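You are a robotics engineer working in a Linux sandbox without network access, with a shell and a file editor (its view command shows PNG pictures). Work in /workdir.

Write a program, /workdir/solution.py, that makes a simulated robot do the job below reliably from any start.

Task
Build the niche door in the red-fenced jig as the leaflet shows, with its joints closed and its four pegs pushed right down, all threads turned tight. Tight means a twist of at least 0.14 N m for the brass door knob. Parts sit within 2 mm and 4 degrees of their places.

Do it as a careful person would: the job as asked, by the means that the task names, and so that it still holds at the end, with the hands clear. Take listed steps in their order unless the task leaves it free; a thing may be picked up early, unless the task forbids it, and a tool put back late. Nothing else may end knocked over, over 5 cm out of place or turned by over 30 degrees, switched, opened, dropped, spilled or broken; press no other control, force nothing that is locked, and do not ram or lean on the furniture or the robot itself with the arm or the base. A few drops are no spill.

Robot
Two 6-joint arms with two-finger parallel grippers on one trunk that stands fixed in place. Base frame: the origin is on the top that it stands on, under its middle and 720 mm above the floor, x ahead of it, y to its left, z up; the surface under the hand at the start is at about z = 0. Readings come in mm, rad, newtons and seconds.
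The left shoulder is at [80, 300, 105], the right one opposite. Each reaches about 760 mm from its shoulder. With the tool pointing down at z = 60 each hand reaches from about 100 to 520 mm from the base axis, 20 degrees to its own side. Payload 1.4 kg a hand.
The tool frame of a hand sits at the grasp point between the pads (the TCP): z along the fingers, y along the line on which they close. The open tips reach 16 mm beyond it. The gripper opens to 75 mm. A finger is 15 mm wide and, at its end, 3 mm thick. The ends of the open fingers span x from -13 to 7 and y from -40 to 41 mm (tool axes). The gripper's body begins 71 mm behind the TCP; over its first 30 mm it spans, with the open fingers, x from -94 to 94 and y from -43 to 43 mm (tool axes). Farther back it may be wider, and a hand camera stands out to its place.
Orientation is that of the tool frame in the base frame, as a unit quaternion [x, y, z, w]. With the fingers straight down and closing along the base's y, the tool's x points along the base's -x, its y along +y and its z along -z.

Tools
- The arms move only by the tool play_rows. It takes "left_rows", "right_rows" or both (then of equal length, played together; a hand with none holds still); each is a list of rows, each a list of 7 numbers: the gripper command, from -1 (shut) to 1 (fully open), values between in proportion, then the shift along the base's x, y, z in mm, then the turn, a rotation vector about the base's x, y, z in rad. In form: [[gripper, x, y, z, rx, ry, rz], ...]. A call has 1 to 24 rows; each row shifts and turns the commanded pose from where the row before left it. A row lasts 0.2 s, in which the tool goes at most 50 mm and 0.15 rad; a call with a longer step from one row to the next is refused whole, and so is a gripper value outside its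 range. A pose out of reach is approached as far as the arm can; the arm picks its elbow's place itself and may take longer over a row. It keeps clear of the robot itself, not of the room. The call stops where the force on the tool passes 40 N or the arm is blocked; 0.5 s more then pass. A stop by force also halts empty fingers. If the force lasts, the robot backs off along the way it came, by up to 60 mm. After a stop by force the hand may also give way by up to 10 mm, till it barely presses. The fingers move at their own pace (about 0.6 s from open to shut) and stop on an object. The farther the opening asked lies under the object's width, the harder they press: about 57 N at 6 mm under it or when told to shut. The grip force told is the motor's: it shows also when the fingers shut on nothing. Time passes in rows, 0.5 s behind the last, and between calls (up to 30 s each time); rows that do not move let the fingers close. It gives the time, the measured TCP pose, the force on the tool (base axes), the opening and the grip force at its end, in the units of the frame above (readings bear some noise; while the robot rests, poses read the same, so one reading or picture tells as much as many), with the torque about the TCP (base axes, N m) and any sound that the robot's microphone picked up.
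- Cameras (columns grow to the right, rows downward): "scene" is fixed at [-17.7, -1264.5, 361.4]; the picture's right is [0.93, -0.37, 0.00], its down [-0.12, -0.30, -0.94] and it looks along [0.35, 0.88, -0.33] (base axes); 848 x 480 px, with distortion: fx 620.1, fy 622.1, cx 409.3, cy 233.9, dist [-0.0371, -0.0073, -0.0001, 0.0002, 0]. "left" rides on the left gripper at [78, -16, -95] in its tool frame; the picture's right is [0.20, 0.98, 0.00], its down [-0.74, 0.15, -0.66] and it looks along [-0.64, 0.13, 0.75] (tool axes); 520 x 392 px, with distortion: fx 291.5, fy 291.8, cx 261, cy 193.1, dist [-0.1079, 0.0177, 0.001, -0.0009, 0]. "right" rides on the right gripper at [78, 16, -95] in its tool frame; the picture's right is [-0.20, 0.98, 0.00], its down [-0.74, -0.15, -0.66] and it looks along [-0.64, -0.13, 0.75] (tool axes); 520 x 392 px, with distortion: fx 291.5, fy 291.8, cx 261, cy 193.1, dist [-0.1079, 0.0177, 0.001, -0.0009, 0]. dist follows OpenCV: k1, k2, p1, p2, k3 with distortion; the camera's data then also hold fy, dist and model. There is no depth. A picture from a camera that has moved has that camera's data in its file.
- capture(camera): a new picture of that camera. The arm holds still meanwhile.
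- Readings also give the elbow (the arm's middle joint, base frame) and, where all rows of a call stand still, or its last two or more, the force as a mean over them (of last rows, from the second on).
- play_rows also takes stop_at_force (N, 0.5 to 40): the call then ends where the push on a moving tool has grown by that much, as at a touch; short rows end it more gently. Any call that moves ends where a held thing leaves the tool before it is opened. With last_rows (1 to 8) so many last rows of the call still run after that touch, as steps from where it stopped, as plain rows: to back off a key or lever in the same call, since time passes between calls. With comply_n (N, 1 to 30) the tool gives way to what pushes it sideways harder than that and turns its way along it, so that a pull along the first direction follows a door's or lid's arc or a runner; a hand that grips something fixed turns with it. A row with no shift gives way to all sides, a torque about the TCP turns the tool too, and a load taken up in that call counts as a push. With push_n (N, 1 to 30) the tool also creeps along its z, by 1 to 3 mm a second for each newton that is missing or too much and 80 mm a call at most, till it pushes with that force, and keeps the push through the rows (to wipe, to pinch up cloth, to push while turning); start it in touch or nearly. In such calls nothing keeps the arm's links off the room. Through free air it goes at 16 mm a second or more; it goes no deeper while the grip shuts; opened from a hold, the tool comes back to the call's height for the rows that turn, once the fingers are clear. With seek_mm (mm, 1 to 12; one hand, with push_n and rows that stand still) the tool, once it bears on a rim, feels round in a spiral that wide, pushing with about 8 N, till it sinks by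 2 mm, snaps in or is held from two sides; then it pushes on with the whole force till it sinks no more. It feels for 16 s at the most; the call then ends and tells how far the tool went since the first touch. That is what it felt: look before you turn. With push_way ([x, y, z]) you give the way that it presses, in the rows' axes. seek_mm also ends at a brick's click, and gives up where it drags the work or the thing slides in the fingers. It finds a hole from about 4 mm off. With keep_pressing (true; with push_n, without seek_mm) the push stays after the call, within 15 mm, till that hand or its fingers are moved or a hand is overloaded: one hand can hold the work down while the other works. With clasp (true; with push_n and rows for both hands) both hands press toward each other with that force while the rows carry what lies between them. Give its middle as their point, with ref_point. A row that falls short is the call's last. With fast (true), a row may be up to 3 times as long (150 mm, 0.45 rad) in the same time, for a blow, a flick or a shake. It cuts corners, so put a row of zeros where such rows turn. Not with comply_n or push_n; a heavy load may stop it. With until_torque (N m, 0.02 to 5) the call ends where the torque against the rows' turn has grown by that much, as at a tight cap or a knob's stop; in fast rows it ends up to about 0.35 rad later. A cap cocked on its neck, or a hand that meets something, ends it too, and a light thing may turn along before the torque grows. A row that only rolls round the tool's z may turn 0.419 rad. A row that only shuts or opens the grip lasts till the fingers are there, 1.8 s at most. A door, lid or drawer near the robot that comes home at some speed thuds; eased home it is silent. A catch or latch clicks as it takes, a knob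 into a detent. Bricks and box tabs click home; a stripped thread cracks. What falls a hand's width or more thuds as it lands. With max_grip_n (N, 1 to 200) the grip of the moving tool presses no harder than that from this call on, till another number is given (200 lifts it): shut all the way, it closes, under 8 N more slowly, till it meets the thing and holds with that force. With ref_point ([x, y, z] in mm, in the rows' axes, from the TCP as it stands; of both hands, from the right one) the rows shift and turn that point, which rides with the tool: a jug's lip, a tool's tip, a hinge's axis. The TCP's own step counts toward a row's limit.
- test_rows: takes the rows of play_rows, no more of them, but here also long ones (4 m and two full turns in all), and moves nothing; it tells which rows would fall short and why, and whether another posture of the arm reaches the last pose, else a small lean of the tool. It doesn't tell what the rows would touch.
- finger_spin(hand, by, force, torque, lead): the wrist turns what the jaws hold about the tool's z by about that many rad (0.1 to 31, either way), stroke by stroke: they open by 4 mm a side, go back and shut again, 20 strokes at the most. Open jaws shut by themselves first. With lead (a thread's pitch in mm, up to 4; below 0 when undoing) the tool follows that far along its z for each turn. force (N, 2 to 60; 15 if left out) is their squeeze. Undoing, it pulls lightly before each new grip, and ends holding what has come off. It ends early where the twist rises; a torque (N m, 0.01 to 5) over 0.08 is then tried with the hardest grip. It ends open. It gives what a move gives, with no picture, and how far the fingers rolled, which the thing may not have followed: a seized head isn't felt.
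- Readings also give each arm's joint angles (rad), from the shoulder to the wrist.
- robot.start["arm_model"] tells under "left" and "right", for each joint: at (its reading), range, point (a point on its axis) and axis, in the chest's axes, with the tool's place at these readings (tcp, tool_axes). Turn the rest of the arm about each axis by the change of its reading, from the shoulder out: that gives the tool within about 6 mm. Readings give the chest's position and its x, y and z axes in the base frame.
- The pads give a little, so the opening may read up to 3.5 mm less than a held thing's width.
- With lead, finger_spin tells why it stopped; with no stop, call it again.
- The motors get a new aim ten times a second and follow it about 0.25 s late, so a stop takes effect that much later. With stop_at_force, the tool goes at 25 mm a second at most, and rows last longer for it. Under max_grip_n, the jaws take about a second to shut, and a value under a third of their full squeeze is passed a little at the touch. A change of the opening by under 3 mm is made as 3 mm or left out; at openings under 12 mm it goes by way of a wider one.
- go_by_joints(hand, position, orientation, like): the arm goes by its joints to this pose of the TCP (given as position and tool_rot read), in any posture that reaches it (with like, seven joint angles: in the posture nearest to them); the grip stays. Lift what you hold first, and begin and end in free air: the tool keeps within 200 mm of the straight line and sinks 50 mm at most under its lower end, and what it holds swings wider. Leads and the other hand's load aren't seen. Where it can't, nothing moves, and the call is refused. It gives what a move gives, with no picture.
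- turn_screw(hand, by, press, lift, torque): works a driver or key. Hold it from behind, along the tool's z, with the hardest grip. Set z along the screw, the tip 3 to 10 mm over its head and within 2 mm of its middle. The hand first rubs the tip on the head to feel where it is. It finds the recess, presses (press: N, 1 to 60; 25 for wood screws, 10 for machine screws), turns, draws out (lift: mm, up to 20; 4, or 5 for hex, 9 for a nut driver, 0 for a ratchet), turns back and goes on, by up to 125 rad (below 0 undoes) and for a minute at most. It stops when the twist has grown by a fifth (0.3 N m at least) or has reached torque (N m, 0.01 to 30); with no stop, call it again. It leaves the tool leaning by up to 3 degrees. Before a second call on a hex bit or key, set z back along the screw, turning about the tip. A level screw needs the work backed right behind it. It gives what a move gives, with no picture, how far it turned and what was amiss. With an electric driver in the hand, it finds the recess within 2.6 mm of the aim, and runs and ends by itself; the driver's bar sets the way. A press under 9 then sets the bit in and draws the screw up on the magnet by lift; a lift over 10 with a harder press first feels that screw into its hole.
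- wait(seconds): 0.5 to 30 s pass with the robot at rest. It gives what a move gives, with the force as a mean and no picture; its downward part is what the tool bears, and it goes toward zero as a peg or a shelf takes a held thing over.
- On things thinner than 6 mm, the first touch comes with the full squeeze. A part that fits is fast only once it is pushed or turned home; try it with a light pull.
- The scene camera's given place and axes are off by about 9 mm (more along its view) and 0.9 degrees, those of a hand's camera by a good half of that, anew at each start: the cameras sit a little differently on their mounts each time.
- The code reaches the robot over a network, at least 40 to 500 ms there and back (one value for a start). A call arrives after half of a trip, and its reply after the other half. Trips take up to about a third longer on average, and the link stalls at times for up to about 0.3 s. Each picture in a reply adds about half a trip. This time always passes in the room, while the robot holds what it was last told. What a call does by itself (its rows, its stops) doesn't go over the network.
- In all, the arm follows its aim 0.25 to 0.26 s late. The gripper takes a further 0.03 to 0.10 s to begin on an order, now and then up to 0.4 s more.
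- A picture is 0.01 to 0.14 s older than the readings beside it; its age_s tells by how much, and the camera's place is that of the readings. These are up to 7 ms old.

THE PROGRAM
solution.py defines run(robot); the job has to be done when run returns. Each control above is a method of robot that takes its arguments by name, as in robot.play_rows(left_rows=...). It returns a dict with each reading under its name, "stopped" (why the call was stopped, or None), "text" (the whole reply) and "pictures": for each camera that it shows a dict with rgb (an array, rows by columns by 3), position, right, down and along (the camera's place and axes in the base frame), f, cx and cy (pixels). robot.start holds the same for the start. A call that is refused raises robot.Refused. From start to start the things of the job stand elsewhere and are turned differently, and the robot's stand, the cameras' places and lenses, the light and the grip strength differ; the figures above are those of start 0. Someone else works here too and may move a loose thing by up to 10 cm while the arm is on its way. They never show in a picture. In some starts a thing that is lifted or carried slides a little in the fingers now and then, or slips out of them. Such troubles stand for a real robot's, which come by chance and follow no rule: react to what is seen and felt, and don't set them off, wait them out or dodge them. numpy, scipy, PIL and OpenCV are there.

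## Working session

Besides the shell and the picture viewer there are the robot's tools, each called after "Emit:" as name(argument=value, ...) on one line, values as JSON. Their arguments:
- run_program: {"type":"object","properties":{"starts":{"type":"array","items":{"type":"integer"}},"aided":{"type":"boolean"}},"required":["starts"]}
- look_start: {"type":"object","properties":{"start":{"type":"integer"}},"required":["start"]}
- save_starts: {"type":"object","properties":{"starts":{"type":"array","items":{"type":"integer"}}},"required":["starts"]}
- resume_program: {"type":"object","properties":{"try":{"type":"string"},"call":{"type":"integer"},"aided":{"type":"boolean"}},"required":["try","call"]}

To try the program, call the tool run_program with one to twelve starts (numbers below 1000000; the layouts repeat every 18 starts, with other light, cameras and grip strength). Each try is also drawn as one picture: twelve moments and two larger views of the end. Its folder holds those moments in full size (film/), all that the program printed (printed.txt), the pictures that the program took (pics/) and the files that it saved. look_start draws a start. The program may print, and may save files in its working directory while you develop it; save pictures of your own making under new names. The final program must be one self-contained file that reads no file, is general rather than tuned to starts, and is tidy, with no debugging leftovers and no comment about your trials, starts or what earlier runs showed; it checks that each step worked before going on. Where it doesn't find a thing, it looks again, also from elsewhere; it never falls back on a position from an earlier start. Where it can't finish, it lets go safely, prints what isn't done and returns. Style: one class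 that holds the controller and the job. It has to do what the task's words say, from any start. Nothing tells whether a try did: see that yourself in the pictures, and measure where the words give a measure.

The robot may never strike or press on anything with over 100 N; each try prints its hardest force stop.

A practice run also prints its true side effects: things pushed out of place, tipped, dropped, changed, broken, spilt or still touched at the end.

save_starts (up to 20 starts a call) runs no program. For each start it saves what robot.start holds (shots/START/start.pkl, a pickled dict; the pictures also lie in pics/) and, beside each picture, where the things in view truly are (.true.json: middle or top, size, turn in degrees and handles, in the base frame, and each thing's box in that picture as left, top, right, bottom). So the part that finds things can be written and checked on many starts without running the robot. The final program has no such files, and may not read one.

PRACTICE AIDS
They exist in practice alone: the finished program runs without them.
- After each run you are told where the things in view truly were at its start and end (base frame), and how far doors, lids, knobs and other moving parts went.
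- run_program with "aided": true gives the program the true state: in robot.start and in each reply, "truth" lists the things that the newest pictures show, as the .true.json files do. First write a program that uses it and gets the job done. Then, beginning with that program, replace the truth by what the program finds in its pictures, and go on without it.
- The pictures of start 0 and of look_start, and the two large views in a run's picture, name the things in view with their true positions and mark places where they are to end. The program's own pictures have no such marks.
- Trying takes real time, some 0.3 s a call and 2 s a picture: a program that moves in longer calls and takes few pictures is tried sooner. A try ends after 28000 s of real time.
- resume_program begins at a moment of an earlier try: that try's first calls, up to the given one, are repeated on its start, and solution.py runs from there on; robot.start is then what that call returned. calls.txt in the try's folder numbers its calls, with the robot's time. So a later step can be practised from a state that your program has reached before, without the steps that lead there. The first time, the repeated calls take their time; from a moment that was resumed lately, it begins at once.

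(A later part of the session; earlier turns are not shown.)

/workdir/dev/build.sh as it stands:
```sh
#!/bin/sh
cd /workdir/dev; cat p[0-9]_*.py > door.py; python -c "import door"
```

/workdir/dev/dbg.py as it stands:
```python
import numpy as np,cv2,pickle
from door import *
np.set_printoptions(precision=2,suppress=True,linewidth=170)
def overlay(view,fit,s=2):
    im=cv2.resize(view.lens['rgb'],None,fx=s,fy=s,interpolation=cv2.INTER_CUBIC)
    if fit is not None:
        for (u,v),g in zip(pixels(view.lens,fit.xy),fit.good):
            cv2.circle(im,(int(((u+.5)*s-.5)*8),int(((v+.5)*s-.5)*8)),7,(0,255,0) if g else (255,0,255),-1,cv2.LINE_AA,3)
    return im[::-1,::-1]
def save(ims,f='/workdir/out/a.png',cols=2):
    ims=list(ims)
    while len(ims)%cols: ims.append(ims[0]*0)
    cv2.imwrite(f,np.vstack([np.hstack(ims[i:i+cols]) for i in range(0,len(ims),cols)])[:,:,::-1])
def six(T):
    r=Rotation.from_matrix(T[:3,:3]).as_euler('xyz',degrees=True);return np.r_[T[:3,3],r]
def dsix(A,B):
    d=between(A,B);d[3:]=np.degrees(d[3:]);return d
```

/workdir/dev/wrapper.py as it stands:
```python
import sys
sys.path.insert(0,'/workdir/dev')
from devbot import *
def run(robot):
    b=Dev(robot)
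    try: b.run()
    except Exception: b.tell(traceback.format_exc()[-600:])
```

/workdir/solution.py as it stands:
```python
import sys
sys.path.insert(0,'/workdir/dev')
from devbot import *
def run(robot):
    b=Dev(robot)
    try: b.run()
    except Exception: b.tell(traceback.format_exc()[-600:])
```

```bash
cd /workdir; cat dev/p5_search.py dev/p6_handling.py
```

```text
    # ---- finding things

    def revisit(self, view):
        """Puts the estimate back to the moment of a view and marks the pixels that no known thing explains."""
        self.take_reading(view.hand, view.reading)
        view.camera, view.unexplained = self.where(self.arms[view.hand].camera), view.free.copy()
        for body in self.known():
            for solid in body.shape.solids:
                points = carry(self.where(body), solid.corners)
                points = np.linspace(points[:, None], points[None], 7 if len(points) < 13 else 2).reshape(-1, 3)
                uv = project(view.lens, view.camera, points)
                uv = uv[uv[:, 0] != UNSEEN].round().astype(np.int32)
                if len(uv) and solid.material != PLATE:
                    cv2.fillConvexPoly(view.unexplained, cv2.convexHull(uv), 0)
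        view.unexplained = cv2.erode(view.unexplained, np.ones((5, 5)))

    def fit_jig(self, view, guess=None):
        """The fit of the jig with its stile to a view, or None if there is no fair one."""
        self.take_reading(view.hand, view.reading)
        if not any(arm.anchored for arm in self.arms.values()):
            self.assume(self.jig, guess, np.zeros(6))
            self.assume(self.grooved, guess @ flat(0, 0, PLATE_TOP, 180), RESTING)
            self.loosen_together([self.jig, self.grooved], spread((15, 15, 0), (0, 0, 4)))
        fit = self.fit(view, [self.jig, self.grooved], 3, guess)
        return fit if fit and fit.shares.min() > 0.6 and fit.counts.min() > 60 and fit.surprise < 60 else None

    def anchor(self, arm, views):
        """Ties an arm to the jig by the three views that fit best, each in its turn, as clutter misleads some."""
        guesses = []
        for view in views:
            self.revisit(view)
            view.unexplained = view.free
            guesses += footprint_guesses(view, "jig", np.zeros(MAP_SIZE))
        options = [(guess.view, guess.poses[0]) for guess in sorted(guesses, key=lambda guess: -guess.score)[:7]]
        while options and arm.anchored < 3:
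            supports = [fit.support if (fit := self.fit_jig(*option)) else 0 for option in options]
            fit = self.fit_jig(*options.pop(np.argmax(supports)))
            if not fit or fit.support < 0:
                break
            self.accept(fit)
            arm.anchored, options = arm.anchored + 1, [(view, None) for view, _ in options]
        if not any(arm.anchored for arm in self.arms.values()):
            self.jig.T = self.grooved.T = None

    def witnesses(self, views, kind, T):
        """The few views that show a thing at T best."""
        points = carry(T, SHAPES[kind].points[::4])
        shown = [sample(view.free, project(view.lens, view.camera, points[None])).mean() for view in views]
        worth = [share / size(view.camera[:3, 3] - T[:3, 3]) ** 2 for share, view in zip(shown, views)]
        return [views[k] for k in np.argsort(worth)[::-1][:4] if shown[k] > 0.3 and worth[k] > 0.3 * max(worth)]

    def weigh(self, kind, T, origin, witnesses):
        """Fits a guess to the view that it came from, and finds how well the witnesses bear it out."""
        body, fits = self.trial, []
        body.kind, body.shape = kind, SHAPES[kind]
        self.assume(body, T, doubt_of(kind, T, 25 if kind == "leaflet" else 8))
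        self.take_reading(origin.hand, origin.reading)
        fit = self.fit(origin, [body], starts=8)
        if fit and fit.shares[0] > 0.6:
            self.assume(body, fit.poses[1], doubt_of(kind, T, 2.5))
            for view in witnesses:
                self.take_reading(view.hand, view.reading)
                fits.append(self.fit(view, [body], starts=2))
        fits, T, body.T = [fit for fit in fits if fit], body.T, None
        credible = fits and np.average([fit.shares[0] for fit in fits], weights=[fit.counts[0] for fit in fits]) > 0.6
        return Record(kind=kind, T=T, support=sum(fit.support for fit in fits) if credible else -np.inf)

    def missing(self, kinds):
        return [body for body in self.bodies if body.kind in kinds and body.T is None and body is not self.trial]

    def occupied(self, point):
        """Whether a known part is at this point."""
        return any((solid.faces[:, :3] @ spot(inv(self.where(body)), point) + solid.faces[:, 3]).max() < 4
                   for body in self.known() if body is not self.jig for solid in body.shape.solids)

    def discover(self, views, kinds):
        """Finds in the views what is missing of these kinds of things, which may be taken for each other."""
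        guesses, heights = [], self.heights(margin=0)
        for view in views if self.missing(kinds) else []:
            self.revisit(view)
            for kind in kinds:
                guesses += (blob_guesses if kind in ROUND else footprint_guesses)(view, kind, heights)
        guesses.sort(key=lambda guess: -guess.score)
        for _ in range(25):
            guesses = [guess for guess in guesses if not self.occupied(guess.centre)]
            if not guesses or not self.missing(kinds):
                break
            first = guesses[0]
            reach = (70, 20, 99) if first.kind in BOARDS else 5 if first.kind in ROUND else (40, 150, 99)
            near = [g for g in guesses if (np.abs((g.centre - first.centre) @ first.poses[0][:3, :3]) < reach).all()]
            rivals = [g for kind in kinds for g in [g for g in near if g.kind == kind][:4 // len(kinds)]]
            guesses = [guess for guess in guesses if not any(guess is rival for rival in rivals)]
            witnesses = self.witnesses(views, first.kind, first.poses[0])
            best = max((self.weigh(g.kind, T, g.view, witnesses) for g in rivals for T in g.poses),
                       key=lambda trial: trial.support)
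            self.debug_guess(first, best)
            if best.support > 0 and self.missing([best.kind]) and not self.occupied(spot(best.T, 10 * UP)):
                body = self.missing([best.kind])[0]
                self.assume(body, best.T, doubt_of(best.kind, best.T, 3))
                for view in witnesses:
                    self.study(view, starts=2)

    def debug_guess(self, guess, best):
        pass

    def examine(self, views):
        """Finds in the views what is still missing."""
        for hand, arm in self.arms.items():
            if not arm.anchored:
                self.anchor(arm, [view for view in views if view.hand == hand])
        views = [view for view in views if self.arms[view.hand].anchored]
        for view in views:
            self.revisit(view)
        for view in sorted(views, key=lambda view: size(view.camera[:2, 3] - self.jig.T[:2, 3])):
            self.study(view, starts=3)
        for kinds in (["leaflet"], BOARDS, ROUND):
            self.discover(views, kinds)
        for hand in HANDS:
            self.take_reading(hand, self.reading)

    def vantages(self, rings, shift=0):
        return [(hand, flat(*self.arms[hand].base, side * (bearing + shift)) @ pointing(radius, 0, height, 0, pitch))
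                for hand, side in zip(HANDS, (1, -1)) for radius, height, pitch, bearings in rings for bearing in bearings]

    def viewpoints(self, point, distance):
        """A few easy tool poses from which a hand camera sees a point from different sides, clear of the fingers."""
        yaw, pitch = combinations(np.arange(0, 360, 30), [0, 10, 20, 30, 40])
        tools = pointing(*point, yaw, pitch) @ pose(distance * np.array([0.37, 0, -0.93]) - [78, 0, -94])
        heights = np.maximum(self.heights(margin=20), 40) + 15
        costs = np.array([self.effort(hand, tools, 0, heights) + pitch / 25
                          + size(tools[:, :3, 3] - self.tool(hand)[:3, 3]) / 400 for hand in HANDS])
        for _ in range(3):
            hand, choice = np.unravel_index(costs.argmin(), costs.shape)
            if np.isfinite(costs[hand, choice]):
                yield HANDS[hand], tools[choice]
            costs[:, np.abs(wrap(yaw - yaw[choice])) < 50] = np.inf

    def look_from(self, hand, T):
        self.take_turn(hand)
        self.arms[hand].grip = SHUT
        self.travel(hand, T)
        return self.capture(hand)

    def tour(self, vantages):
        self.examine([self.look_from(hand, T) for hand, T in vantages])

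    def survey(self):
        """Calibrates the cameras and looks round until the jig and all parts are found."""
        for hand in HANDS:
            self.calibrate_mount(hand, self.robot.start["pictures"][hand])
        for rings, shift in ((RINGS[:2], 0), (RINGS[2:], 0), (RINGS, -15)):
            self.tour(self.vantages(rings, shift))
            if not self.missing(SHAPES) and all(arm.anchored for arm in self.arms.values()):
                break
        if self.missing(["jig", *WIDTHS]):
            raise RuntimeError("not found: " + ", ".join(body.kind for body in self.missing(SHAPES)))
        self.table_span = [extreme(body.T[1, 3] for body in self.known()) for extreme in (min, max)]

    def search(self, part):
        """Finds a part anew, looking first around where it was."""
        last = self.where(part)
        rounds = [list(self.viewpoints(last[:3, 3] * [1, 1, 0], 300))]
        for shift in (0, -15):
            vantages = self.vantages(RINGS, shift)
            order = np.argsort([size(spot(T, (-130, 0, 0))[:2] - last[:2, 3]) for _, T in vantages])
            rounds += [[vantages[k] for k in sorted(batch)] for batch in np.split(order, [4, 12])]
        part.T = part.holder = None
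        try:
            for vantages in rounds[:2 if part.fitted else None]:
                self.tour(vantages)
                if part.T is not None:
                    return
            if not part.fitted:
                raise RuntimeError(f"the {part.kind} shows nowhere")
        finally:
            if part.T is None:
                self.assume(part, last, RESTING)

    # ---- choosing grips

    def grips(self, part):
        """Tool poses in the part's frame with their costs, and the part's turns that leave it looking the same."""
        if part.kind in ROUND:
            offset, yaw, pitch, roll = combinations([0], [0], [0, 8, 16, 24, 32, 40, 47, -10, -20], [0])
            ways = flat(yaw=np.arange(0, 360, 15))
        else:
            offset, yaw, pitch, roll = combinations(np.array([0, 0.4, -0.4, 0.8, -0.8]) * GRIP_SPANS[part.kind], [0, 180],
                                                    [0, 10, 20, 28, 35, -12], [0, 9, -9])
            ways = np.eye(4)[None]
        poses = about(0, roll) @ grip_poses(offset, yaw, pitch, TIP_HEIGHTS[part.kind])
        poses[:, 1:3, 3] += np.c_[roll / 6, np.abs(roll) / 3]
        if part.kind == "peg":
            # A lying peg is taken at a slant, near either end, so that it can be stood up with the opposite slant.
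            lying = grip_poses([11, 11, 0, 0, 0], [180, 0, 0, 0, 0], np.array([40, -40, 0, 15, 30]), 0.8)
            poses = np.vstack([poses, inv(LYING) @ lying])
            offset, roll, pitch = np.r_[offset, np.zeros(5)], np.r_[roll, np.zeros(5)], np.r_[pitch, -50, 50, 90, 105, 120]
            ways = np.vstack([ways, pose((0, 0, 36)) @ about(1, 180) @ ways])
        return Record(poses=poses, pitch=pitch, roll=roll, ways=ways,
                      costs=np.abs(pitch) / 25 + np.abs(offset) / 40 + 0.3 * (pitch < 0))

    def effort(self, hand, tools, opening, heights):
        """How awkward these tool poses are for an arm; infinite where it cannot work there."""
        arm = self.arms[hand]
        room = np.minimum(leeway(arm, tools), leeway(arm, moved(tools, 35 * UP)))
        cost = np.where(room > 0.05, 0.2 / np.clip(room, 0.05, 0.4) - 0.2, np.inf)
        cost += np.maximum(170 - size((tools[..., :3, 3] - arm.base)[..., :2]), 0) / 15
        possible = np.isfinite(cost)
        if possible.any():
            free = self.clearance(hand, tools[possible], opening, heights) > -1
            cost[possible] += np.where(free, 0, np.inf)
        return cost

    def resting_places(self, part):
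        """Level places on the table or the jig's plate: poses by position and yaw, and which of them are free."""
        low, high = np.clip(self.table_span, -470, 470)
        x, y, yaw = (v.reshape(-1, 12) for v in
                     combinations(np.arange(170, 460, 45), np.arange(low, high, 45), np.arange(0, 360, 30)))
        places = flat(x, y, 0, yaw)
        if part.kind == "peg":
            places = np.vstack([places, places @ LYING])
        under = height_at(self.heights(part, margin=16), carry(places, part.shape.points[::3]))
        level = under.max(-1)
        places[..., 2, 3] += level
        free = (level - under.min(-1) < 0.5) & (level < PLATE_TOP + 1)
        return places[free.any(1)], free[free.any(1)]

    def plan(self, parts, goals, upright=False):
        """The next carry: one of the parts to one of the goals, or else to a place where it can be taken anew.

        Each goal is a list of poses that the part must be brought to in one grip.
        """
        direct, indirect = [], []
        for part in parts:
            grips, heights, width = self.grips(part), self.heights(part), WIDTHS[part.kind]
            takes = part.T @ grips.ways[:, None] @ grips.poses
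            starts, ends = {}, {}
            for hand in HANDS:
                start = self.effort(hand, takes, width + GRIP_ROOM, heights) + np.abs(grips.roll) / 4
                end = self.effort(hand, goals[:, :, None] @ grips.poses, width + 6, heights).max(1) + 1.5 * grips.costs
                end[:, upright & (grips.pitch != 0) | (grips.roll != 0)] = np.inf
                end += 1.5 * ((goals[:, None, -1] @ grips.poses)[..., 1, 0] > 0.7) * (part.kind == "rail")
                starts[hand], ends[hand] = start, end
                grip = np.argmin(start.min(0) + end.min(0))
                way, goal = start[:, grip].argmin(), end[:, grip].argmin()
                direct.append(Record(cost=start[way, grip] + end[goal, grip], part=part, hand=hand, goal=goal,
                                     way=grips.ways[way], hold=grips.poses[grip], rest=None))
            indirect.append((part, grips, heights, starts, ends))
        plans = direct
        if min(plan.cost for plan in direct) > REGRIP_COST:
            plans = direct + [plan for options in indirect for plan in self.stop_overs(goals, *options)]
        best = min(plans, key=lambda plan: plan.cost)
        return best if np.isfinite(best.cost) else None

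    def stop_overs(self, goals, part, grips, heights, starts, ends):
        """For each hand, the best carry to a resting place: one that allows the last carry, or else lies nearer."""
        places, free = self.resting_places(part)
        if not len(places) or not any(np.isfinite(end.min()) for end in ends.values()):
            return
        there = {hand: self.effort(hand, places[:, :, None] @ grips.poses, WIDTHS[part.kind] + GRIP_ROOM, heights)
                 + np.where(free, 0, np.inf)[..., None] for hand in HANDS}
        onward = np.min([(there[hand] + ends[hand].min(0)).min(-1) for hand in HANDS], axis=0)
        if part.kind in ROUND:
            standing = places[..., 2, 2] > 0.5
            slanted = np.min([there[hand][..., np.abs(grips.pitch) == 50].min(-1, initial=np.inf) for hand in HANDS], axis=0)
            onward = np.where(standing, onward.min(1, keepdims=True), np.minimum(onward, slanted + 2 * REGRIP_COST))
        goal = goals[:, 0, :2, 3].mean(0)
        distance = size(places[..., :2, 3] - goal)
        nearer = np.where(distance < size(part.T[:2, 3] - goal) - 60, 30 + distance / 50, np.inf)
        onward = np.minimum(onward, nearer) + distance / 400
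        for hand in HANDS:
            cost = there[hand] + starts[hand].min(0) + np.minimum(grips.costs, 2.5) / 2 + onward[..., None]
            place, yaw, grip = np.unravel_index(cost.argmin(), cost.shape)
            way = starts[hand][:, grip].argmin()
            yield Record(cost=cost[place, yaw, grip] + REGRIP_COST - 1, part=part, hand=hand, goal=None,
                         way=grips.ways[way], hold=grips.poses[grip], rest=places[place, yaw])

    # ---- taking and putting down

    def fetch(self, parts, goals, upright=False, lift=20):
        """Gets one of the parts into a grip that suits one of the goals; gives the plan that did it."""
        for _ in range(8):
            plan = self.plan(parts, goals, upright)
            if plan is None and lift and parts[0].kind in BOARDS:
                self.drag(parts)
                continue
            if plan is None or plan.rest is not None and not lift:
                break
            if plan.part.kind in ROUND:
                plan.part.T, plan.way = plan.part.T @ plan.way, np.eye(4)
            if self.take(plan.hand, plan.part, plan.way @ plan.hold):
                self.rise(plan.hand, lift)
                if plan.rest is None:
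                    return plan
                self.put_down(plan.hand, plan.part, plan.rest)
        raise RuntimeError(f"no {parts[0].kind} could be taken")

    def drag(self, parts):
        """Draws a board that no grip suits toward an arm and into the open, with the shut fingertips on its top."""
        options = []
        steps = carry(flat(yaw=np.arange(0, 360, 30)), [(55, 0, 0)])[:, 0]
        for part in parts:
            outline = carry(part.T, part.shape.points[::3])
            swept = outline + steps[:, None, None] * np.array([0.3, 0.6, 1.1])[:, None, None]
            blocked = (height_at(self.heights(part, margin=2), swept) > part.T[2, 3] + 1).any((1, 2))
            crowded = (height_at(self.heights(part, margin=26), outline + steps[:, None]) > part.T[2, 3] + 1).mean(1)
            for along in np.array([-1.1, -0.25, 0.25, 1.1]) * GRIP_SPANS[part.kind]:
                tip = spot(part.T, (along, -6, part.shape.solids[0].corners[:, 2].max()))
                for hand, arm in self.arms.items():
                    out = tip - arm.base
                    pitch = np.arange(0, 48, 6)
                    tools = pose(tip) @ grip_poses(0, np.degrees(np.arctan2(out[1], out[0])), pitch, 0)
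                    cost = self.effort(hand, tools, 0, self.heights(part)) + pitch / 30
                    gain = 10 * crowded + np.abs(size(out + steps) - 350) / 40 + np.where(blocked, np.inf, 0)
                    options.append((cost.min() + gain.min() + abs(along) / 50, part, hand, tools[cost.argmin()], steps[gain.argmin()]))
        cost, part, hand, tool, step = min(options, key=lambda option: option[0])
        if not np.isfinite(cost):
            raise RuntimeError(f"no {part.kind} can be reached")
        self.take_turn(hand)
        self.arms[hand].grip = SHUT
        self.travel(hand, moved(tool, 25 * UP))
        tool = inv(part.T) @ tool
        if self.sight(hand, part):
            tool = part.T @ tool
            self.settle(hand, moved(tool, 4 * UP), within=2.0)
            for share in np.linspace(0, 1, 5):
                self.press(hand, moved(tool, share * step), force=-4 * UP + 2 * share * unit(step), stride=4.0)
            went = between(tool, self.tool(hand))[:3] * [1, 1, 0]
            self.press(hand, self.tool(hand))
            self.rise(hand, 50)
            lever = tool[:3, 3] - part.T[:3, 3]
            turn = np.cross(lever, went)[2] / (lever[:2] @ lever[:2] + GRIP_SPANS[part.kind] ** 2 / 2)
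            self.assume(part, moved(part.T, np.r_[went - np.cross(turn * UP, lever), turn * UP]), spread((8, 8, 0.1), (0.05, 0.05, 6)))
            self.debug("dragged", np.r_[went, 0, 0, turn])
            self.sight(hand, part)

    def sight(self, hand, part):
        """Looks for a part where it is expected, and around there; tells whether it has kept its place."""
        before = part.T
        self.loosen(part.slot, spread((3, 3, 0), (0, 0, 0 if part.kind in ROUND else 2)))
        if not self.look(hand, part, starts=4):
            self.search(part)
            return False
        return size(between(before, part.T)[:3]) < 12

    def take(self, hand, part, grip):
        """Grips a part; False if that has to be planned anew."""
        width = WIDTHS[part.kind]
        self.take_turn(hand)
        self.arms[hand].grip = (width + GRIP_ROOM) / 37.5 - 1
        self.travel(hand, moved(part.T @ grip, 35 * UP))
        if not self.sight(hand, part):
            return False
        self.settle(hand, moved(part.T @ grip, 30 * UP), within=2.0)
        self.glide(hand, moved(part.T @ grip, 4 * UP), stride=10.0)
        if not self.look(hand, part):
            self.rise(hand, 35)
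            return False
        self.settle(hand, part.T @ grip)
        lying = inv(self.tool(hand)) @ part.T
        self.set_opening(hand, 0)
        if abs(self.arms[hand].opening - width + 1) > 3.5:
            self.set_opening(hand, width + GRIP_ROOM)
            self.rise(hand, 35)
            return False
        lying[1, 3] -= spot(lying, spot(inv(lying), (0, 0, 9)) * [part.kind in BOARDS, 0, 1])[1]
        self.assume(part, lying, spread((1.5, 0.3, 1.5), (0.7 if part.kind in ROUND else 0.3, 1.5, 0.5)), hand)
        return True

    def rise(self, hand, height):
        self.glide(hand, moved(self.tool(hand), height * UP), stride=12.0)

    def tool_for(self, part, T):
        """The tool pose that puts a held part at T."""
        return T @ inv(part.T)

    def check_hold(self, hand, part):
        """Measures how a held part lies in the fingers, where it may have slid; tells whether it shows."""
        view = self.capture(hand)
        for scale, starts in ((1, 4), (4, 16)):
            self.loosen(part.slot, spread((1.5 * scale, 0.1, 1.5 * scale), (0.1, 1.5 * scale, 0.1)))
            if any(body is part for body in self.study(view, starts)):
                return True
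        return False

    def let_go(self, hand, part, level, room=GRIP_ROOM):
        """Opens the fingers from a part whose origin rests at the given level."""
        T = self.where(part)
        if T[2, 2] > 0.7:
            self.assume(part, flat(T[0, 3], T[1, 3], level, heading(T)), RESTING)
        else:
            self.assume(part, flat(T[0, 3], T[1, 3], level, heading(T @ about(1, -90))) @ about(1, 90), doubt_of("peg", T, 4))
        self.set_opening(hand, WIDTHS[part.kind] + room)

    def put_down(self, hand, part, T):
        self.travel(hand, self.tool_for(part, moved(T, 15 * UP)))
        self.check_hold(hand, part)
        self.settle(hand, self.tool_for(part, moved(T, 4 * UP)), within=1.2)
        self.glide(hand, self.tool_for(part, moved(T, -2 * UP)), stride=3.0)
        self.let_go(hand, part, T[2, 3])
        self.rise(hand, 35)
        self.look(hand, part)


    def set_aside(self, hand, part):
        """Puts a held part down at a free place close by."""
        places, free = self.resting_places(part)
        places = places[free]
        cost = self.effort(hand, places @ inv(part.T), WIDTHS[part.kind] + GRIP_ROOM, self.heights())
        cost += size(places[:, :2, 3] - self.tool(hand)[:2, 3]) / 100 + 5 * (places[:, 2, 2] < 0.5)
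        self.put_down(hand, part, places[cost.argmin()])
```

```bash
cd /workdir; cat dev/p7_job.py
```

```text
    # ---- sliding the boards together

    def stile_at(self, place):
        """The stile that a place is reckoned from: a peg or the knob goes by the one that it sits in."""
        return self.studded if place[2, 3] > 0 and place[1, 3] < -100 else self.grooved

    def door(self, place=np.eye(4)):
        """The door's frame as seen from a place: on the plate under the grooved stile's middle, with the jig's axes."""
        stile = self.stile_at(place)
        return stile.T @ inv(STILE_PLACES[stile.kind])

    def offset(self, part, place):
        """How far a part is from its place: shift in the door's axes, then turn."""
        door = self.jig.T @ flat(z=PLATE_TOP) if part is self.grooved else self.door(place)
        return between(place, inv(door) @ self.where(part))

    def begun(self, parts, place):
        """The part, if any, that lies at a place or on its way into it."""
        for part in parts:
            miss = self.offset(part, place)
            if part.kind in ROUND:
                if size(miss[:2]) < 5 and miss[2] < (13 if part.kind == "peg" else 9) and self.where(part)[2, 2] > 0.9:
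                    return part
            elif abs(miss[0]) < 15 and mouth_of(part, place) - 8 < miss[1] < 25 and abs(miss[2]) < 4 and abs(miss[5]) < 0.4:
                return part
        return None

    def guided(self, board, place):
        """Whether a board is so far in, with both of its corners, that a push will bring it home."""
        miss = self.offset(board, place)
        enough = min(mouth_of(board, place) + 40, -PUSHED[board.kind] - 8)
        return self.begun([board], place) is board and miss[1] - 80 * abs(miss[5]) > enough and abs(miss[5]) < 0.07

    def unsettle(self, part, mm):
        """Allows for the door's parts, and one that is being added, having been shifted by about so many mm."""
        touched = [body for body in self.known()
                   if (body.fitted or body is part or body is self.grooved) and not body.holder]
        self.loosen_together(touched, spread((0.5, 1.5 * mm, 0), (0, 0, 0.2)))
        for body in touched:
            self.loosen(body.slot, spread(0.15, 0) if body.kind in ROUND else spread((0.5, mm, 0), (0, 0, 0.4)))
        return touched

    def review(self, hand, part):
        """Looks at the door after it was touched; tells whether the part shows."""
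        self.unsettle(part, 1)
        return self.look(hand, part, starts=4)

    def confirm(self, hand, part):
        """Finds where a part lies that was just let go: from here, from higher up, or else by a search."""
        if not self.review(hand, part):
            self.rise(hand, 30)
            self.loosen(part.slot, spread((3, 4, 3 * (part.kind in ROUND)), (0, 0, 3)))
            if not self.look(hand, part, starts=12):
                self.search(part)

    def inspect(self, part):
        """Looks at the whole door from above, and for whatever does not show where it should be."""
        closed = self.begun([self.studded], STILE_PLACES["studded stile"])
        unseen = [body for body in self.unsettle(part, 3) if not (closed and body.kind in ("rail", "slat"))]
        for hand, T in self.viewpoints(spot(self.door(), (0, -100, 19)), 280):
            seen = [body for body in self.study(self.look_from(hand, T), starts=8)
                    if self.covariance[body.slot[1], body.slot[1]] < self.covariance[self.jig.slot[1], self.jig.slot[1]] + 5]
            unseen = [body for body in unseen if not any(body is other for other in seen)]
            if not unseen:
                return
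        for body in unseen:
            self.search(body)

    def lay_down(self, parts, place, short, aside=0.0):
        """Lays one of the parts on the plate before its mouth, in a grip that reaches to short mm before its place.

        A part that is stuck on its way is drawn back instead. Gives the slide that starts there, with a light grip,
        so that the part lies flat.
        """
        stuck, start = self.begun(parts, place), np.array([aside, mouth_of(parts[0], place) - 11, 0])
        goals = self.door() @ pose([[start, (0, -short, 0)]]) @ place
        plan = self.fetch([stuck], goals, lift=0) if stuck else self.fetch(parts, goals)
        hand, part = plan.hand, plan.part
        if not stuck:
            self.travel(hand, self.tool_for(part, self.door() @ pose(start + 14 * UP) @ place))
            if not self.check_hold(hand, part):
                raise RuntimeError(f"the {part.kind} does not show in the fingers")
            self.settle(hand, self.tool_for(part, self.door() @ pose(start + 10 * UP) @ place), within=1.2)
            self.look(hand)
        slide = Record(hand=hand, part=part, door=self.door(), home=place @ inv(part.T), place=place, pivot=spot(place, 10 * UP))
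        if stuck:
            for y in np.linspace(self.progress(slide)[1], start[1], 6)[1:]:
                self.lean(slide, (0, y, 0), (0, -1.5, -1))
        else:
            self.settle(hand, slide.door @ pose(start + 3 * UP) @ slide.home)
        self.lean(slide, start, (0, 0, -2))
        self.set_opening(hand, 0, LIGHT_GRIP)
        slide.opening = self.arms[hand].opening
        return slide

    def progress(self, slide):
        """Where the slide's pivot, which rides with the tool, is from its end, in the door's axes."""
        return spot(inv(slide.door) @ self.tool(slide.hand) @ inv(slide.home), slide.pivot) - slide.pivot

    def lean(self, slide, offset, force, yaw=0.0, stride=6.0):
        """Sends the pivot to an offset from the slide's end, pressing with a force; both are in the door's axes."""
        self.press(slide.hand, slide.door @ flat(*(slide.pivot + offset), yaw) @ pose(-slide.pivot) @ slide.home,
                   force=slide.door[:3, :3] @ force, stride=stride)
        self.debug(f"  lean {np.round(offset, 1)} {np.round(force, 1)} {yaw}", np.r_[self.progress(slide), between(slide.home, inv(slide.door) @ self.tool(slide.hand))[3:]], True)

    def twisted(self, slide):
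        """Whether the board has caught and turned in the light grip, which pries the fingers apart."""
        return self.arms[slide.hand].opening > slide.opening + 1.2

    def advance(self, slide, goal, sideways=0.0, aside=0.0):
        """Slides on in short pushes; tells whether the part got to the goal."""
        push = 1.5
        while push < 6 and not self.twisted(slide):
            before = self.progress(slide)[1]
            self.lean(slide, (aside, min(before + 16, goal), 0), (sideways, push, -2))
            if self.progress(slide)[1] > goal - 2:
                return True
            push += 2 * (self.progress(slide)[1] < before + 3)
        return False

    def creep(self, slide, goal, sideways, yaw):
        """Slides on in steps too light to twist a part that catches; tells whether it got to the goal."""
        stalls = 0
        while self.progress(slide)[1] < goal - 1.5:
            if stalls == 3 or self.twisted(slide):
                return False
            before = self.progress(slide)[1]
            self.lean(slide, (0.6 * sideways, min(before + 4, goal), 0), (sideways, 1 + 0.75 * stalls, -2), yaw, stride=2.0)
            stalls = stalls + 1 if self.progress(slide)[1] < before + 1.5 else 0
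        return True

    def thread_in(self, slide, mouth):
        """Works a slat into the rails' grooves: askew with one corner, then, moved over to that side, with the other.

        It does not push on while it moves over, or it would drag the loose rail along that it has come up against.
        """
        for sideways in (2.0, 2.5, 3.0, -2.0, -2.5, -3.0, 3.5, -3.5):
            skew = 4 * np.sign(sideways)
            if abs(sideways) in (2, 3.5):
                self.lean(slide, (0, mouth - 9, 0), (0, -1, -2), skew / 2)
            self.lean(slide, (-0.5 * sideways, mouth - 4, 0), (-0.8 * sideways, -0.5, -2), skew)
            self.creep(slide, mouth + 3.5, -0.6 * sideways, skew)
            self.lean(slide, (0.6 * sideways, min(self.progress(slide)[1], mouth + 3), 0), (sideways, -0.3, -2), 0.75 * skew)
            if self.creep(slide, mouth + 17, 0.8 * sideways, skew / 4):
                return True
        return False

    def feel_on(self, slide, mouth):
        """Works the studded stile onto the rails' tenons, sweeping it sideways along their ends."""
        for sweep in (1.5, -1.5, 2.0, -2.0, 2.5, -2.5, 3.0, -3.0):
            self.lean(slide, (0, mouth - 8, 0), (-sweep / 2, 0, -2), -np.sign(sweep))
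            if self.creep(slide, mouth + 14, -0.7 * sweep, -np.sign(sweep)) or self.creep(slide, mouth + 14, sweep, 0):
                return True
        return False

    def leave(self, slide, room):
        """Lets go of the board where it is, which may be short of where the fingers have got to."""
        self.lean(slide, self.progress(slide) * [1, 1, 0], (0, 0, 0))
        self.let_go(slide.hand, slide.part, PLATE_TOP, room)
        beyond = max(self.offset(slide.part, slide.place)[1], 0)
        self.assume(slide.part, moved(slide.part.T, -beyond * slide.door[:3, 1]), spread((1.5, 2 + beyond, 0.1), (0.05, 0.05, 1.5)))

    def slide_rail(self, rails, place):
        """Leads the tenon into the stile's groove, along it to the mortise, and home."""
        rail, out = self.begun(rails, place), np.sign(place[0, 3])
        if rail is None or not self.guided(rail, place):
            slide = self.lay_down(rails, place, 0, -3.5 * out)
            self.advance(slide, -27, aside=-2.5 * out)
            for sideways in (3, 4.5, 6):
                here = self.progress(slide)[1]
                self.lean(slide, (0, here, 0), (sideways * out, 0, -2), yaw=-sideways * out / 1.5)
                self.lean(slide, (0, here + 4, 0), (sideways * out / 2, 3, -2), yaw=-sideways * out / 3)
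                self.advance(slide, 0, sideways=out)
                if self.progress(slide)[1] > -18:
                    self.lean(slide, (0, 0, 0), (2 * out, 5, -2))
                    break
            self.leave(slide, 12)
            # The inner finger nudges the rail against the fence, which leaves the most room for the slats.
            rail, here = slide.part, self.progress(slide)[1]
            self.lean(slide, (0, here, 3), (0, 0, 0))
            self.lean(slide, (7 * out, here, 3), (2 * out, 0, 0))
            self.lean(slide, (out, here, 3), (0, 0, 0))
            self.glide(slide.hand, slide.door @ pose((out, here, 45)) @ slide.home, stride=10.0)
            self.confirm(slide.hand, rail)
            self.debug("left at", self.offset(rail, place), True)
        if self.guided(rail, place) and self.offset(rail, place)[1] < -1.5:
            self.push_home(rail, place)
        return rail

    def slide_board(self, boards, place):
        """Slides a slat or the studded stile in as far as the leading finger has room, and pushes it home."""
        board, short = self.begun(boards, place), PUSHED[boards[0].kind]
        if board is None or not self.guided(board, place):
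            slide = self.lay_down(boards, place, short)
            if (self.thread_in if slide.part.kind == "slat" else self.feel_on)(slide, mouth_of(slide.part, place)):
                self.advance(slide, -short)
            self.leave(slide, 7)
            self.glide(slide.hand, slide.door @ pose(self.progress(slide) * [1, 1, 0] + 35 * UP) @ slide.home, stride=10.0)
            board = slide.part
            self.confirm(slide.hand, board)
            self.debug("left at", self.offset(board, place), True)
        if self.guided(board, place):
            self.push_home(board, place)
        return board

    def stance(self, points, yaws, heights):
        """The hand and the tool's axes that bring the shut fingertips most easily to all of these points."""
        yaw, pitch = combinations(yaws, [0, 10, 20, 28, 35])
        axes = grip_poses(0, yaw, pitch, 0)
        tools = pose(points)[:, None] @ axes
        costs = np.array([self.effort(hand, tools, 0, heights).max(0) + pitch / 15 for hand in HANDS])
        if not np.isfinite(costs.min()):
            raise RuntimeError("a place on the door cannot be reached")
        hand, choice = np.unravel_index(costs.argmin(), costs.shape)
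        return HANDS[hand], axes[choice]

    def push_home(self, part, place, aside=0.0):
        """Pushes a part toward the back fence with the shut fingertips, harder as long as it is short of its place."""
        door, gap = self.door(), self.offset(part, place)[1]
        tip = np.array([place[0, 3] + aside, carry(place, part.shape.points)[:, 1].min() - 3.5, 3])
        hand, axes = self.stance(carry(door, [tip + [0, gap - 8, 0], tip - [0, 4, 0]]),
                                 heading(door) + np.array([0, 180]), self.heights(part))
        home = inv(door) @ pose(spot(door, tip)) @ axes
        slide = Record(hand=hand, door=door, home=home, pivot=home[:3, 3])
        self.take_turn(hand)
        self.arms[hand].grip = SHUT
        self.travel(hand, door @ pose((0, gap - 9, 18)) @ slide.home)
        self.look(hand)
        self.settle(hand, door @ pose((0, gap - 9, 0)) @ slide.home, within=1.5)
        for force in (1.5, 4, 10, 17, 25):
            while True:
                before = self.progress(slide)[1]
                self.lean(slide, (0, min(before + 16, 0), 0), (0, force, 0))
                if not before + 3 < self.progress(slide)[1] < -3:
                    break
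            if force >= 10 and self.progress(slide)[1] > 0:
                break
        reached = min(self.progress(slide)[1], 0)
        self.lean(slide, (0, reached - 6, 0), (0, 0, 0))
        self.glide(hand, door @ pose((0, reached - 8, 50)) @ slide.home)
        self.assume(part, door @ pose((0, reached, 0)) @ place, spread((1, 3, 0.1), (0.05, 0.05, 1)))
        slack = self.offset(self.grooved, STILE_PLACES[self.grooved.kind])[1]
        for body in self.unsettle(part, abs(slack) / 3):
            body.T = moved(body.T, -slack * door[:3, 1])
        self.confirm(hand, part)
        self.debug("pushed to", self.offset(part, place), True)

    def debug(self, what, step, quiet=False):
        (self.say if quiet else self.tell)(what, np.r_[step[:3], np.degrees(step[3:])].round(1))
```

```bash
cd /workdir; cat dev/p8_pegs.py dev/p9_run.py; cat dev/devbot.py; cat dev/resume.sh
```

```text
    # ---- pegs and knob

    def enter(self, parts, place, rim, swing=0):
        """Gets one of the round parts into a hole or onto the stud, which begins rim mm over its place.

        The grip can then swing by so many degrees. Gives the slide that leads down to the place.
        """
        turns, stuck = place @ flat(yaw=np.arange(0, 360, 15)), self.begun(parts, place)
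        goals = self.door(place) @ np.stack([moved(turns, (rim + 7) * UP), turns @ flat(yaw=swing / 2), turns @ flat(yaw=swing)], 1)
        plan = self.fetch([stuck], goals, swing != 0, lift=0) if stuck else self.fetch(parts, goals, swing != 0)
        hand, part, place = plan.hand, plan.part, turns[plan.goal]
        if stuck:
            place = flat(*place[:3, 3], heading(inv(self.door(place)) @ self.where(part)))
        else:
            self.travel(hand, self.tool_for(part, self.door(place) @ moved(place, (rim + 19) * UP)))
            if not self.check_hold(hand, part):
                raise RuntimeError(f"the {part.kind} does not show in the fingers")
            for _ in range(2):
                self.settle(hand, self.tool_for(part, self.door(place) @ moved(place, (rim + 7) * UP)), within=0.7)
                self.look(hand)
            self.debug("hover", self.offset(part, place), True)
        home = place @ inv(part.T)
        slide = Record(hand=hand, part=part, door=self.door(place), home=home, pivot=home[:3, 3])
        if not stuck and not self.sink(slide, rim, rim / 2 + 1):
            raise RuntimeError(f"the {part.kind} does not find its seat")
        return slide

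    def sink(self, slide, rim, goal, aim=np.zeros(3)):
        """Lowers a part lightly from the rim to the goal, rubbing it to and fro where it stays; tells if it got there."""
        self.settle(slide.hand, slide.door @ pose(aim + (rim + 2) * UP) @ slide.home, within=0.8)
        self.lean(slide, aim + (rim - 2.5) * UP, (0, 0, 0), stride=3.0)
        centre = aim
        for stroke in range(14):
            before = self.progress(slide)
            self.lean(slide, before * [1, 1, 0] + (before[2] - 3 * (before[2] < rim - 4)) * UP, (0, 0, -2.5), stride=3.0)
            depth = self.progress(slide)[2]
            if depth < goal:
                return True
            if depth < rim - 4:
                centre = self.progress(slide) * [1, 1, 0]
            if depth > before[2] - 1.5:
                way = spot(flat(yaw=stroke * 67.5), (1, 0, 0))
                for side, reach in ((1, 1), (-1, 1), (1, 0)):
                    self.lean(slide, centre + side * way * reach + depth * UP,
                              side * way * (0.8 + reach * (0.6 + stroke / 14)) - 2.5 * UP, stride=3.0)
                    if self.progress(slide)[2] < depth - 2:
                        break
        return False

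    def release(self, hand, part, place):
        """Lets go of a round part that sits in its hole or on the stud."""
        self.press(hand, self.tool(hand))
        T = inv(self.door(place)) @ self.where(part)
        T = self.door(place) @ flat(*place[:2, 3], T[2, 3], heading(T))
        self.attach(part, T, self.stile_at(place), spread((0.3, 0.3, 1.2), 0.05))
        self.set_opening(hand, WIDTHS[part.kind] + 14)

    def drive_peg(self, pegs, place):
        slide = self.enter(pegs, place, 17)
        for push in (5, 10, 16, 22):
            self.lean(slide, self.progress(slide) * [1, 1, 0], (0, 0, -push), stride=3.0)
            if push > 5 and self.progress(slide)[2] < 0:
                break
        self.debug("depth", np.r_[self.progress(slide), 0, 0, 0], True)
        self.lean(slide, self.progress(slide), (0, 0, -1))
        self.release(slide.hand, slide.part, place)
        self.rise(slide.hand, 25)
        self.confirm(slide.hand, slide.part)
        return slide.part

    def swing(self, hand, hold, step, room):
        """Tool poses that turn a grip in steps about the knob's axis, while the joints keep some room."""
        T = self.where(self.knob)
        tools = flat(*T[:3, 3], heading(T) + step * np.arange(25)) @ hold
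        return tools[:1 + np.argmin(np.r_[leeway(self.arms[hand], tools[1:]) > room, False])]

    def regrip_knob(self, hand, place, force):
        knob, hold = self.knob, self.grips(self.knob).poses[0]
        self.release(hand, knob, place)
        back = self.swing(hand, hold, 10, 0.15)
        self.glide(hand, *back)
        knob.T = back[-1] @ inv(hold)
        if not self.review(hand, knob):
            raise RuntimeError("the knob does not show on its stud")
        self.settle(hand, knob.T @ hold)
        lying = inv(self.tool(hand)) @ knob.T
        self.set_opening(hand, 0, force)
        lying[1, 3] = 0
        self.assume(knob, lying, spread(0.5, 0.3), hand)

    def turn_knob(self, hand, step, pieces, twists, limit):
        """Turns the knob clockwise until the twist is up by a limit on its usual run; tells whether it came to that."""
        path = self.swing(hand, inv(self.knob.T), -step, 0.1)
        for piece in np.array_split(path, min(pieces, len(path))):
            self.press(hand, *piece, force=-1.5 * UP)
            twists.append(self.arms[hand].torque[2])
            if twists[-1] > min(np.median(twists), 0.15) + limit:
                return True
        return False

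    def screw_knob(self, knobs, place):
        """Runs the knob down in a grip that slips before the thread could strip, then tightens it by its twist."""
        hand, twists = self.enter(knobs, place, 11, swing=-120).hand, [0.0] * 3
        self.set_opening(hand, 0, TURNING_GRIP)
        for _ in range(20):
            if self.turn_knob(hand, 10, 6, twists, TIGHT / 2):
                self.regrip_knob(hand, place, 200)
                if self.turn_knob(hand, 1.2, 25, twists, TIGHT):
                    self.tell("tight", np.array(twists[-6:]), "idle %.2f" % np.median(twists), "strokes", _)
                    self.release(hand, self.knob, place)
                    self.rise(hand, 30)
                    self.confirm(hand, self.knob)
                    return self.knob
            self.debug("stroke %s" % np.array(twists[-6:]), self.offset(self.knob, place), True)
            self.regrip_knob(hand, place, TURNING_GRIP)
        raise RuntimeError("the knob does not tighten")

    # ---- the job as a whole

    def leaflet_steps(self):
        """The steps in their order, each with the parts to choose from, the place in the door and the work."""
        steps = [(f"rail {k + 1}", self.rails, flat(102.5 * side, -97.5, 0, 90 * side), self.slide_rail)
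                 for k, side in enumerate((1, -1))]
        steps += [(f"slat {k + 1}", self.slats, flat(0, -45 - 50 * k), self.slide_board) for k in range(3)]
        steps += [("studded stile", [self.studded], STILE_PLACES["studded stile"], self.slide_board)]
        steps += [(f"peg {k + 1}", self.pegs, flat(x, y, 2), self.drive_peg)
                  for k, (y, x) in enumerate(zip(*combinations([-6.5, -188.5], [103, -103])))]
        steps += [("knob", [self.knob], flat(0, -195, 19), self.screw_knob),
                  ("door against the back fence", [self.grooved], STILE_PLACES["grooved stile"], self.square_up)]
        return [Record(name=name, parts=parts, place=place, work=work, part=None, tries=0)
                for name, parts, place, work in steps]

    def square_up(self, *_):
        """Pushes the door back into the jig, in which the knob's twist has shifted it."""
        self.push_home(self.studded, STILE_PLACES["studded stile"], aside=40)
        return self.grooved

    def seated(self, part, place):
        miss = self.offset(part, place)
        if part.kind in ROUND:
            return size(miss[:2]) < 4 and miss[2] < 1.8
        gap = 1.5 if part.kind in STILE_PLACES else 3.5
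        return abs(miss[0]) < 2.5 and -gap < miss[1] < 4 and abs(miss[2]) < 3 and abs(miss[5]) < np.radians(2.5)

    def come_apart(self, step):
        """Whether a finished step has to be done again. A slat that is short is pushed home by the next board."""
        short = step.part.kind == "rail" and not self.studded.fitted and self.offset(step.part, step.place)[1] < -4
        return short or self.begun([step.part], step.place) is None

    def recover(self, place):
        """Frees the hands after a mishap: what they hold is left in its seat or set aside, what they lost is looked for."""
        for hand, arm in self.arms.items():
            part, arm.aim, lost = self.held(hand), None, self.dropped(hand)
            if lost:
                self.assume(part, self.where(part), RESTING)
            elif part and self.begun([part], place) is None:
                self.rise(hand, 25)
                self.set_aside(hand, part)
            elif part and part.kind in ROUND:
                self.release(hand, part, place)
            elif part:
                self.let_go(hand, part, PLATE_TOP, 7)
            if self.tool(hand)[2, 3] < 85:
                self.rise(hand, 95 - self.tool(hand)[2, 3])
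            if lost:
                self.search(part)

    def attempt(self, step):
        """Does a step, and marks what the pictures then show to be done and undone."""
        self.recover(step.place)
        part = step.work([part for part in step.parts if not part.fitted], step.place)
        self.inspect(part)
        self.debug(part.kind, self.offset(part, step.place), self.seated(part, step.place))
        for other in self.steps:
            if other.part and self.come_apart(other):
                self.debug("apart " + other.name, self.offset(other.part, other.place))
                other.part.fitted, other.part = False, None
        if self.seated(part, step.place):
            step.part, part.fitted = part, True

    def build(self):
        while step := next((step for step in self.steps if step.part is None), None):
            if step.tries == 6 or self.reading["clock"] > 6000:
                raise RuntimeError(f"the step '{step.name}' keeps failing")
            self.checkpoint(step)
            step.tries += 1
            try:
                self.attempt(step)
            except self.troubles as trouble:
                self.tell(f"Trying again: {trouble}.")

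    def withdraw(self):
        """Puts down whatever is still held and gets both hands clear of the work."""
        place = next((step.place for step in self.steps if step.part is None), np.eye(4))
        for action, argument in [(self.recover, place)] + [(self.park, hand) for hand in HANDS]:
            try:
                action(argument)
            except self.troubles as trouble:
                print(f"While withdrawing: {trouble}.")

    def run(self):
        try:
            self.survey()
            self.build()
        except self.troubles as trouble:
            print(f"Giving up: {trouble}.")
        self.withdraw()
        undone = [step.name for step in self.steps if step.part is None]
        print("Not done: " + ", ".join(undone) + "." if undone else "The door is built.")


def run(robot):
    DoorBuilder(robot).run()
"""dev subclass: logging, overlays, checkpoints, truth-based finding"""
import sys,os,time,json,traceback,copy
from dbg import *
import door
class Budget(Exception): pass
class Proxy:
    first,budget=0,1150
    def __init__(s,robot,bot=None): s.r=robot;s.n=0;s.log=open('log.txt','a',buffering=1);s.truth={};s.t0=time.time()
    def __getattr__(s,name):
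        f=getattr(s.r,name)
        if name in('start','Refused'): return f
        def call(**k):
            if s.n-s.first>s.budget or time.time()-s.t0>1100: raise Budget('call budget')
            r=f(**k);s.n+=1
            o={a:b for a,b in k.items() if not a.endswith('_rows')};h=k.get('hand') or k.get('camera') or('left' if 'left_rows' in k else 'right')
            if name=='play_rows':
                R=np.array(k[h+'_rows']);d=R[:,1:].sum(0);d[3:]*=57.3
                s.log.write(f"#{s.n} t{r['clock']:.1f} {h[0]} n{len(R)} g{R[-1,0]:.2f} d{d} {o or ''} -> {np.array(r[h+'_position'])} F{np.array(r[h+'_ft_force'])} w{r[h+'_grip_width']} {r['stopped'] or ''}\n")
            elif name!='capture': s.log.write(f"#{s.n} {name} {o} {r['text'][:600]}\n")
            s.last=r
            if name!='capture': pickle.dump((s.n,name,k,{a:b for a,b in r.items() if a not in('pictures','truth')}),open('calls.pkl','ab'))
            if r.get('truth'): s.lasttruth=r['truth'];pickle.dump((s.n,r['truth']),open('truths.pkl','ab'))
            return r
        return call
def truth_pose(t):
    k=t['name'];c=t['centre'];z=t['foot_top_z'][0]
    if 'leaflet' in k: return flat(c[0],c[1],0,t['yaw']+90)@pose((-96,0,0))
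    return flat(c[0],c[1],z,t['yaw']+(0 if 'rail' in k or 'peg' in k or 'knob' in k else 90)+(180 if 'stile' in k and 0 else 0))
class Dev(DoorBuilder):
    def __init__(s,robot):
        super().__init__(Proxy(robot));s.np=0;pickle.dump({k:({h:v[h] for h in HANDS} if k=='pictures' else v) for k,v in robot.start.items()},open('start.pkl','wb'))
    def say(s,*a): s.robot.log.write(' '.join(map(str,a))+'\n')
    def tell(s,*a): s.say(*a);print(*a)
    def accept(s,fit): super().accept(fit);s.lastfit=fit
    def fit(s,view,bodies,starts=1,guess=None):
        f=super().fit(view,bodies,starts,guess);s.tried=f
        if f is not None and (f.shares.min()<.5): s.say('      weak',[(b.kind,int(c),round(float(x),2)) for b,c,x in zip(f.bodies,f.counts,f.shares) if x<.5])
        return f
    def capture(s,hand):
        v=super().capture(hand);s.np+=1;v.n=s.robot.n
        pickle.dump((hand,v.lens,{k:x for k,x in v.reading.items() if k.startswith(hand)}),open(f'v{v.n:03d}.pkl','wb'));return v
    def study(s,view,starts=1):
        if not hasattr(view,'n'): view.n=0
        s.lastfit=s.tried=None;s.take_reading(view.hand,view.reading);T0=s.tool(view.hand);out=super().study(view,starts);f=s.lastfit or s.tried
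        n=getattr(view,'n',0);cv2.imwrite(f'o{n:03d}.jpg',overlay(view,f,1.5)[:,:,::-1])
        if s.lastfit: pickle.dump((f.poses,[b.kind for b in f.bodies],f.shares,view.free>0,[(b.kind,s.where(b)) for b in s.known() if not any(b is x for x in f.bodies)]),open(f'f{n:03d}.pkl','wb'))
        s.say(f'#{n} look',view.hand[0],'dtool',dsix(T0,s.tool(view.hand)),[(b.kind[:4],int(c),round(float(x),2)) for b,c,x in zip(f.bodies,f.counts,f.shares)] if s.lastfit else 'NOFIT')
        return out
    def rel(s,body): return six(inv(s.jig.T)@s.where(body))
    def plan(s,*a,**k):
        t=time.time();p=super().plan(*a,**k)
        if p: s.say('plan',p.part.kind,six(p.part.T)[[0,1,2,5]],p.hand,'cost',round(p.cost,1),'goal',p.goal,'rest',None if p.rest is None else six(p.rest)[[0,1,2,5]],'take',six(p.way@p.hold@about(1,180)),round(time.time()-t,1),'s')
        return p
    def checkpoint(s,step):
        name=step.name.replace(' ','').replace('dooragainstthebackfence','end')+('_%d'%step.tries if step.tries else '')
        d={k:v for k,v in s.__dict__.items() if k not in('robot','lastfit','tried','steps','troubles','survey')};d['state']=[(t.part,t.tries) for t in s.steps];pickle.dump((s.robot.n,d),open(f'cp_{name}.pkl','wb'));s.say('checkpoint',name,'call',s.robot.n)
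    @classmethod
    def resume(cls,robot,path):
        s=cls.__new__(cls);n,d=pickle.load(open(path,'rb'));s.__dict__.update(d);s.robot=Proxy(robot);s.robot.n=s.robot.first=n
        for b in s.bodies:
            if b.kind in SHAPES: b.shape=SHAPES[b.kind]
        for a in s.arms.values(): a.aim=None
        s.troubles=(RuntimeError,robot.Refused);s.steps=s.leaflet_steps()
        if 'state' in d:
            for t,(p,k) in zip(s.steps,d['state']): t.part,t.tries=p,k
        else:
            s.grooved.fitted=False
            for t in s.steps:
                if t.name in d['done']: t.part=min([p for p in t.parts if p.fitted],key=lambda p:size(s.offset(p,t.place)[:2]))
        s.survey=lambda:None
        s.note({**robot.start,'stopped':None});return s
    def search(s,part):
        s.tell('search',part.kind,six(s.where(part))[:3].round());super().search(part);s.tell('found',six(part.T).round())
    def check_hold(s,hand,part):
        T=part.T;r=super().check_hold(hand,part);d=dsix(T,part.T)
        (s.tell if not r or size(d[:3])>3 or size(d[3:])>3 else s.say)('hold',part.kind,r,d.round(1));return r
def start_number(): return int(os.getcwd().split('start')[-1].split('_')[0])
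#!/bin/sh
# resume.sh RUNDIR NAME
sed "s#Dev(robot)#Dev.resume(robot,'/workdir/runs/$1/cp_$2.pkl')#" /workdir/dev/wrapper.py > /workdir/solution.py; grep "checkpoint $2 " /workdir/runs/$1/log.txt
```

```bash
cd /workdir; dev/build.sh; cp dev/wrapper.py solution.py
```

```text
(no output)
```

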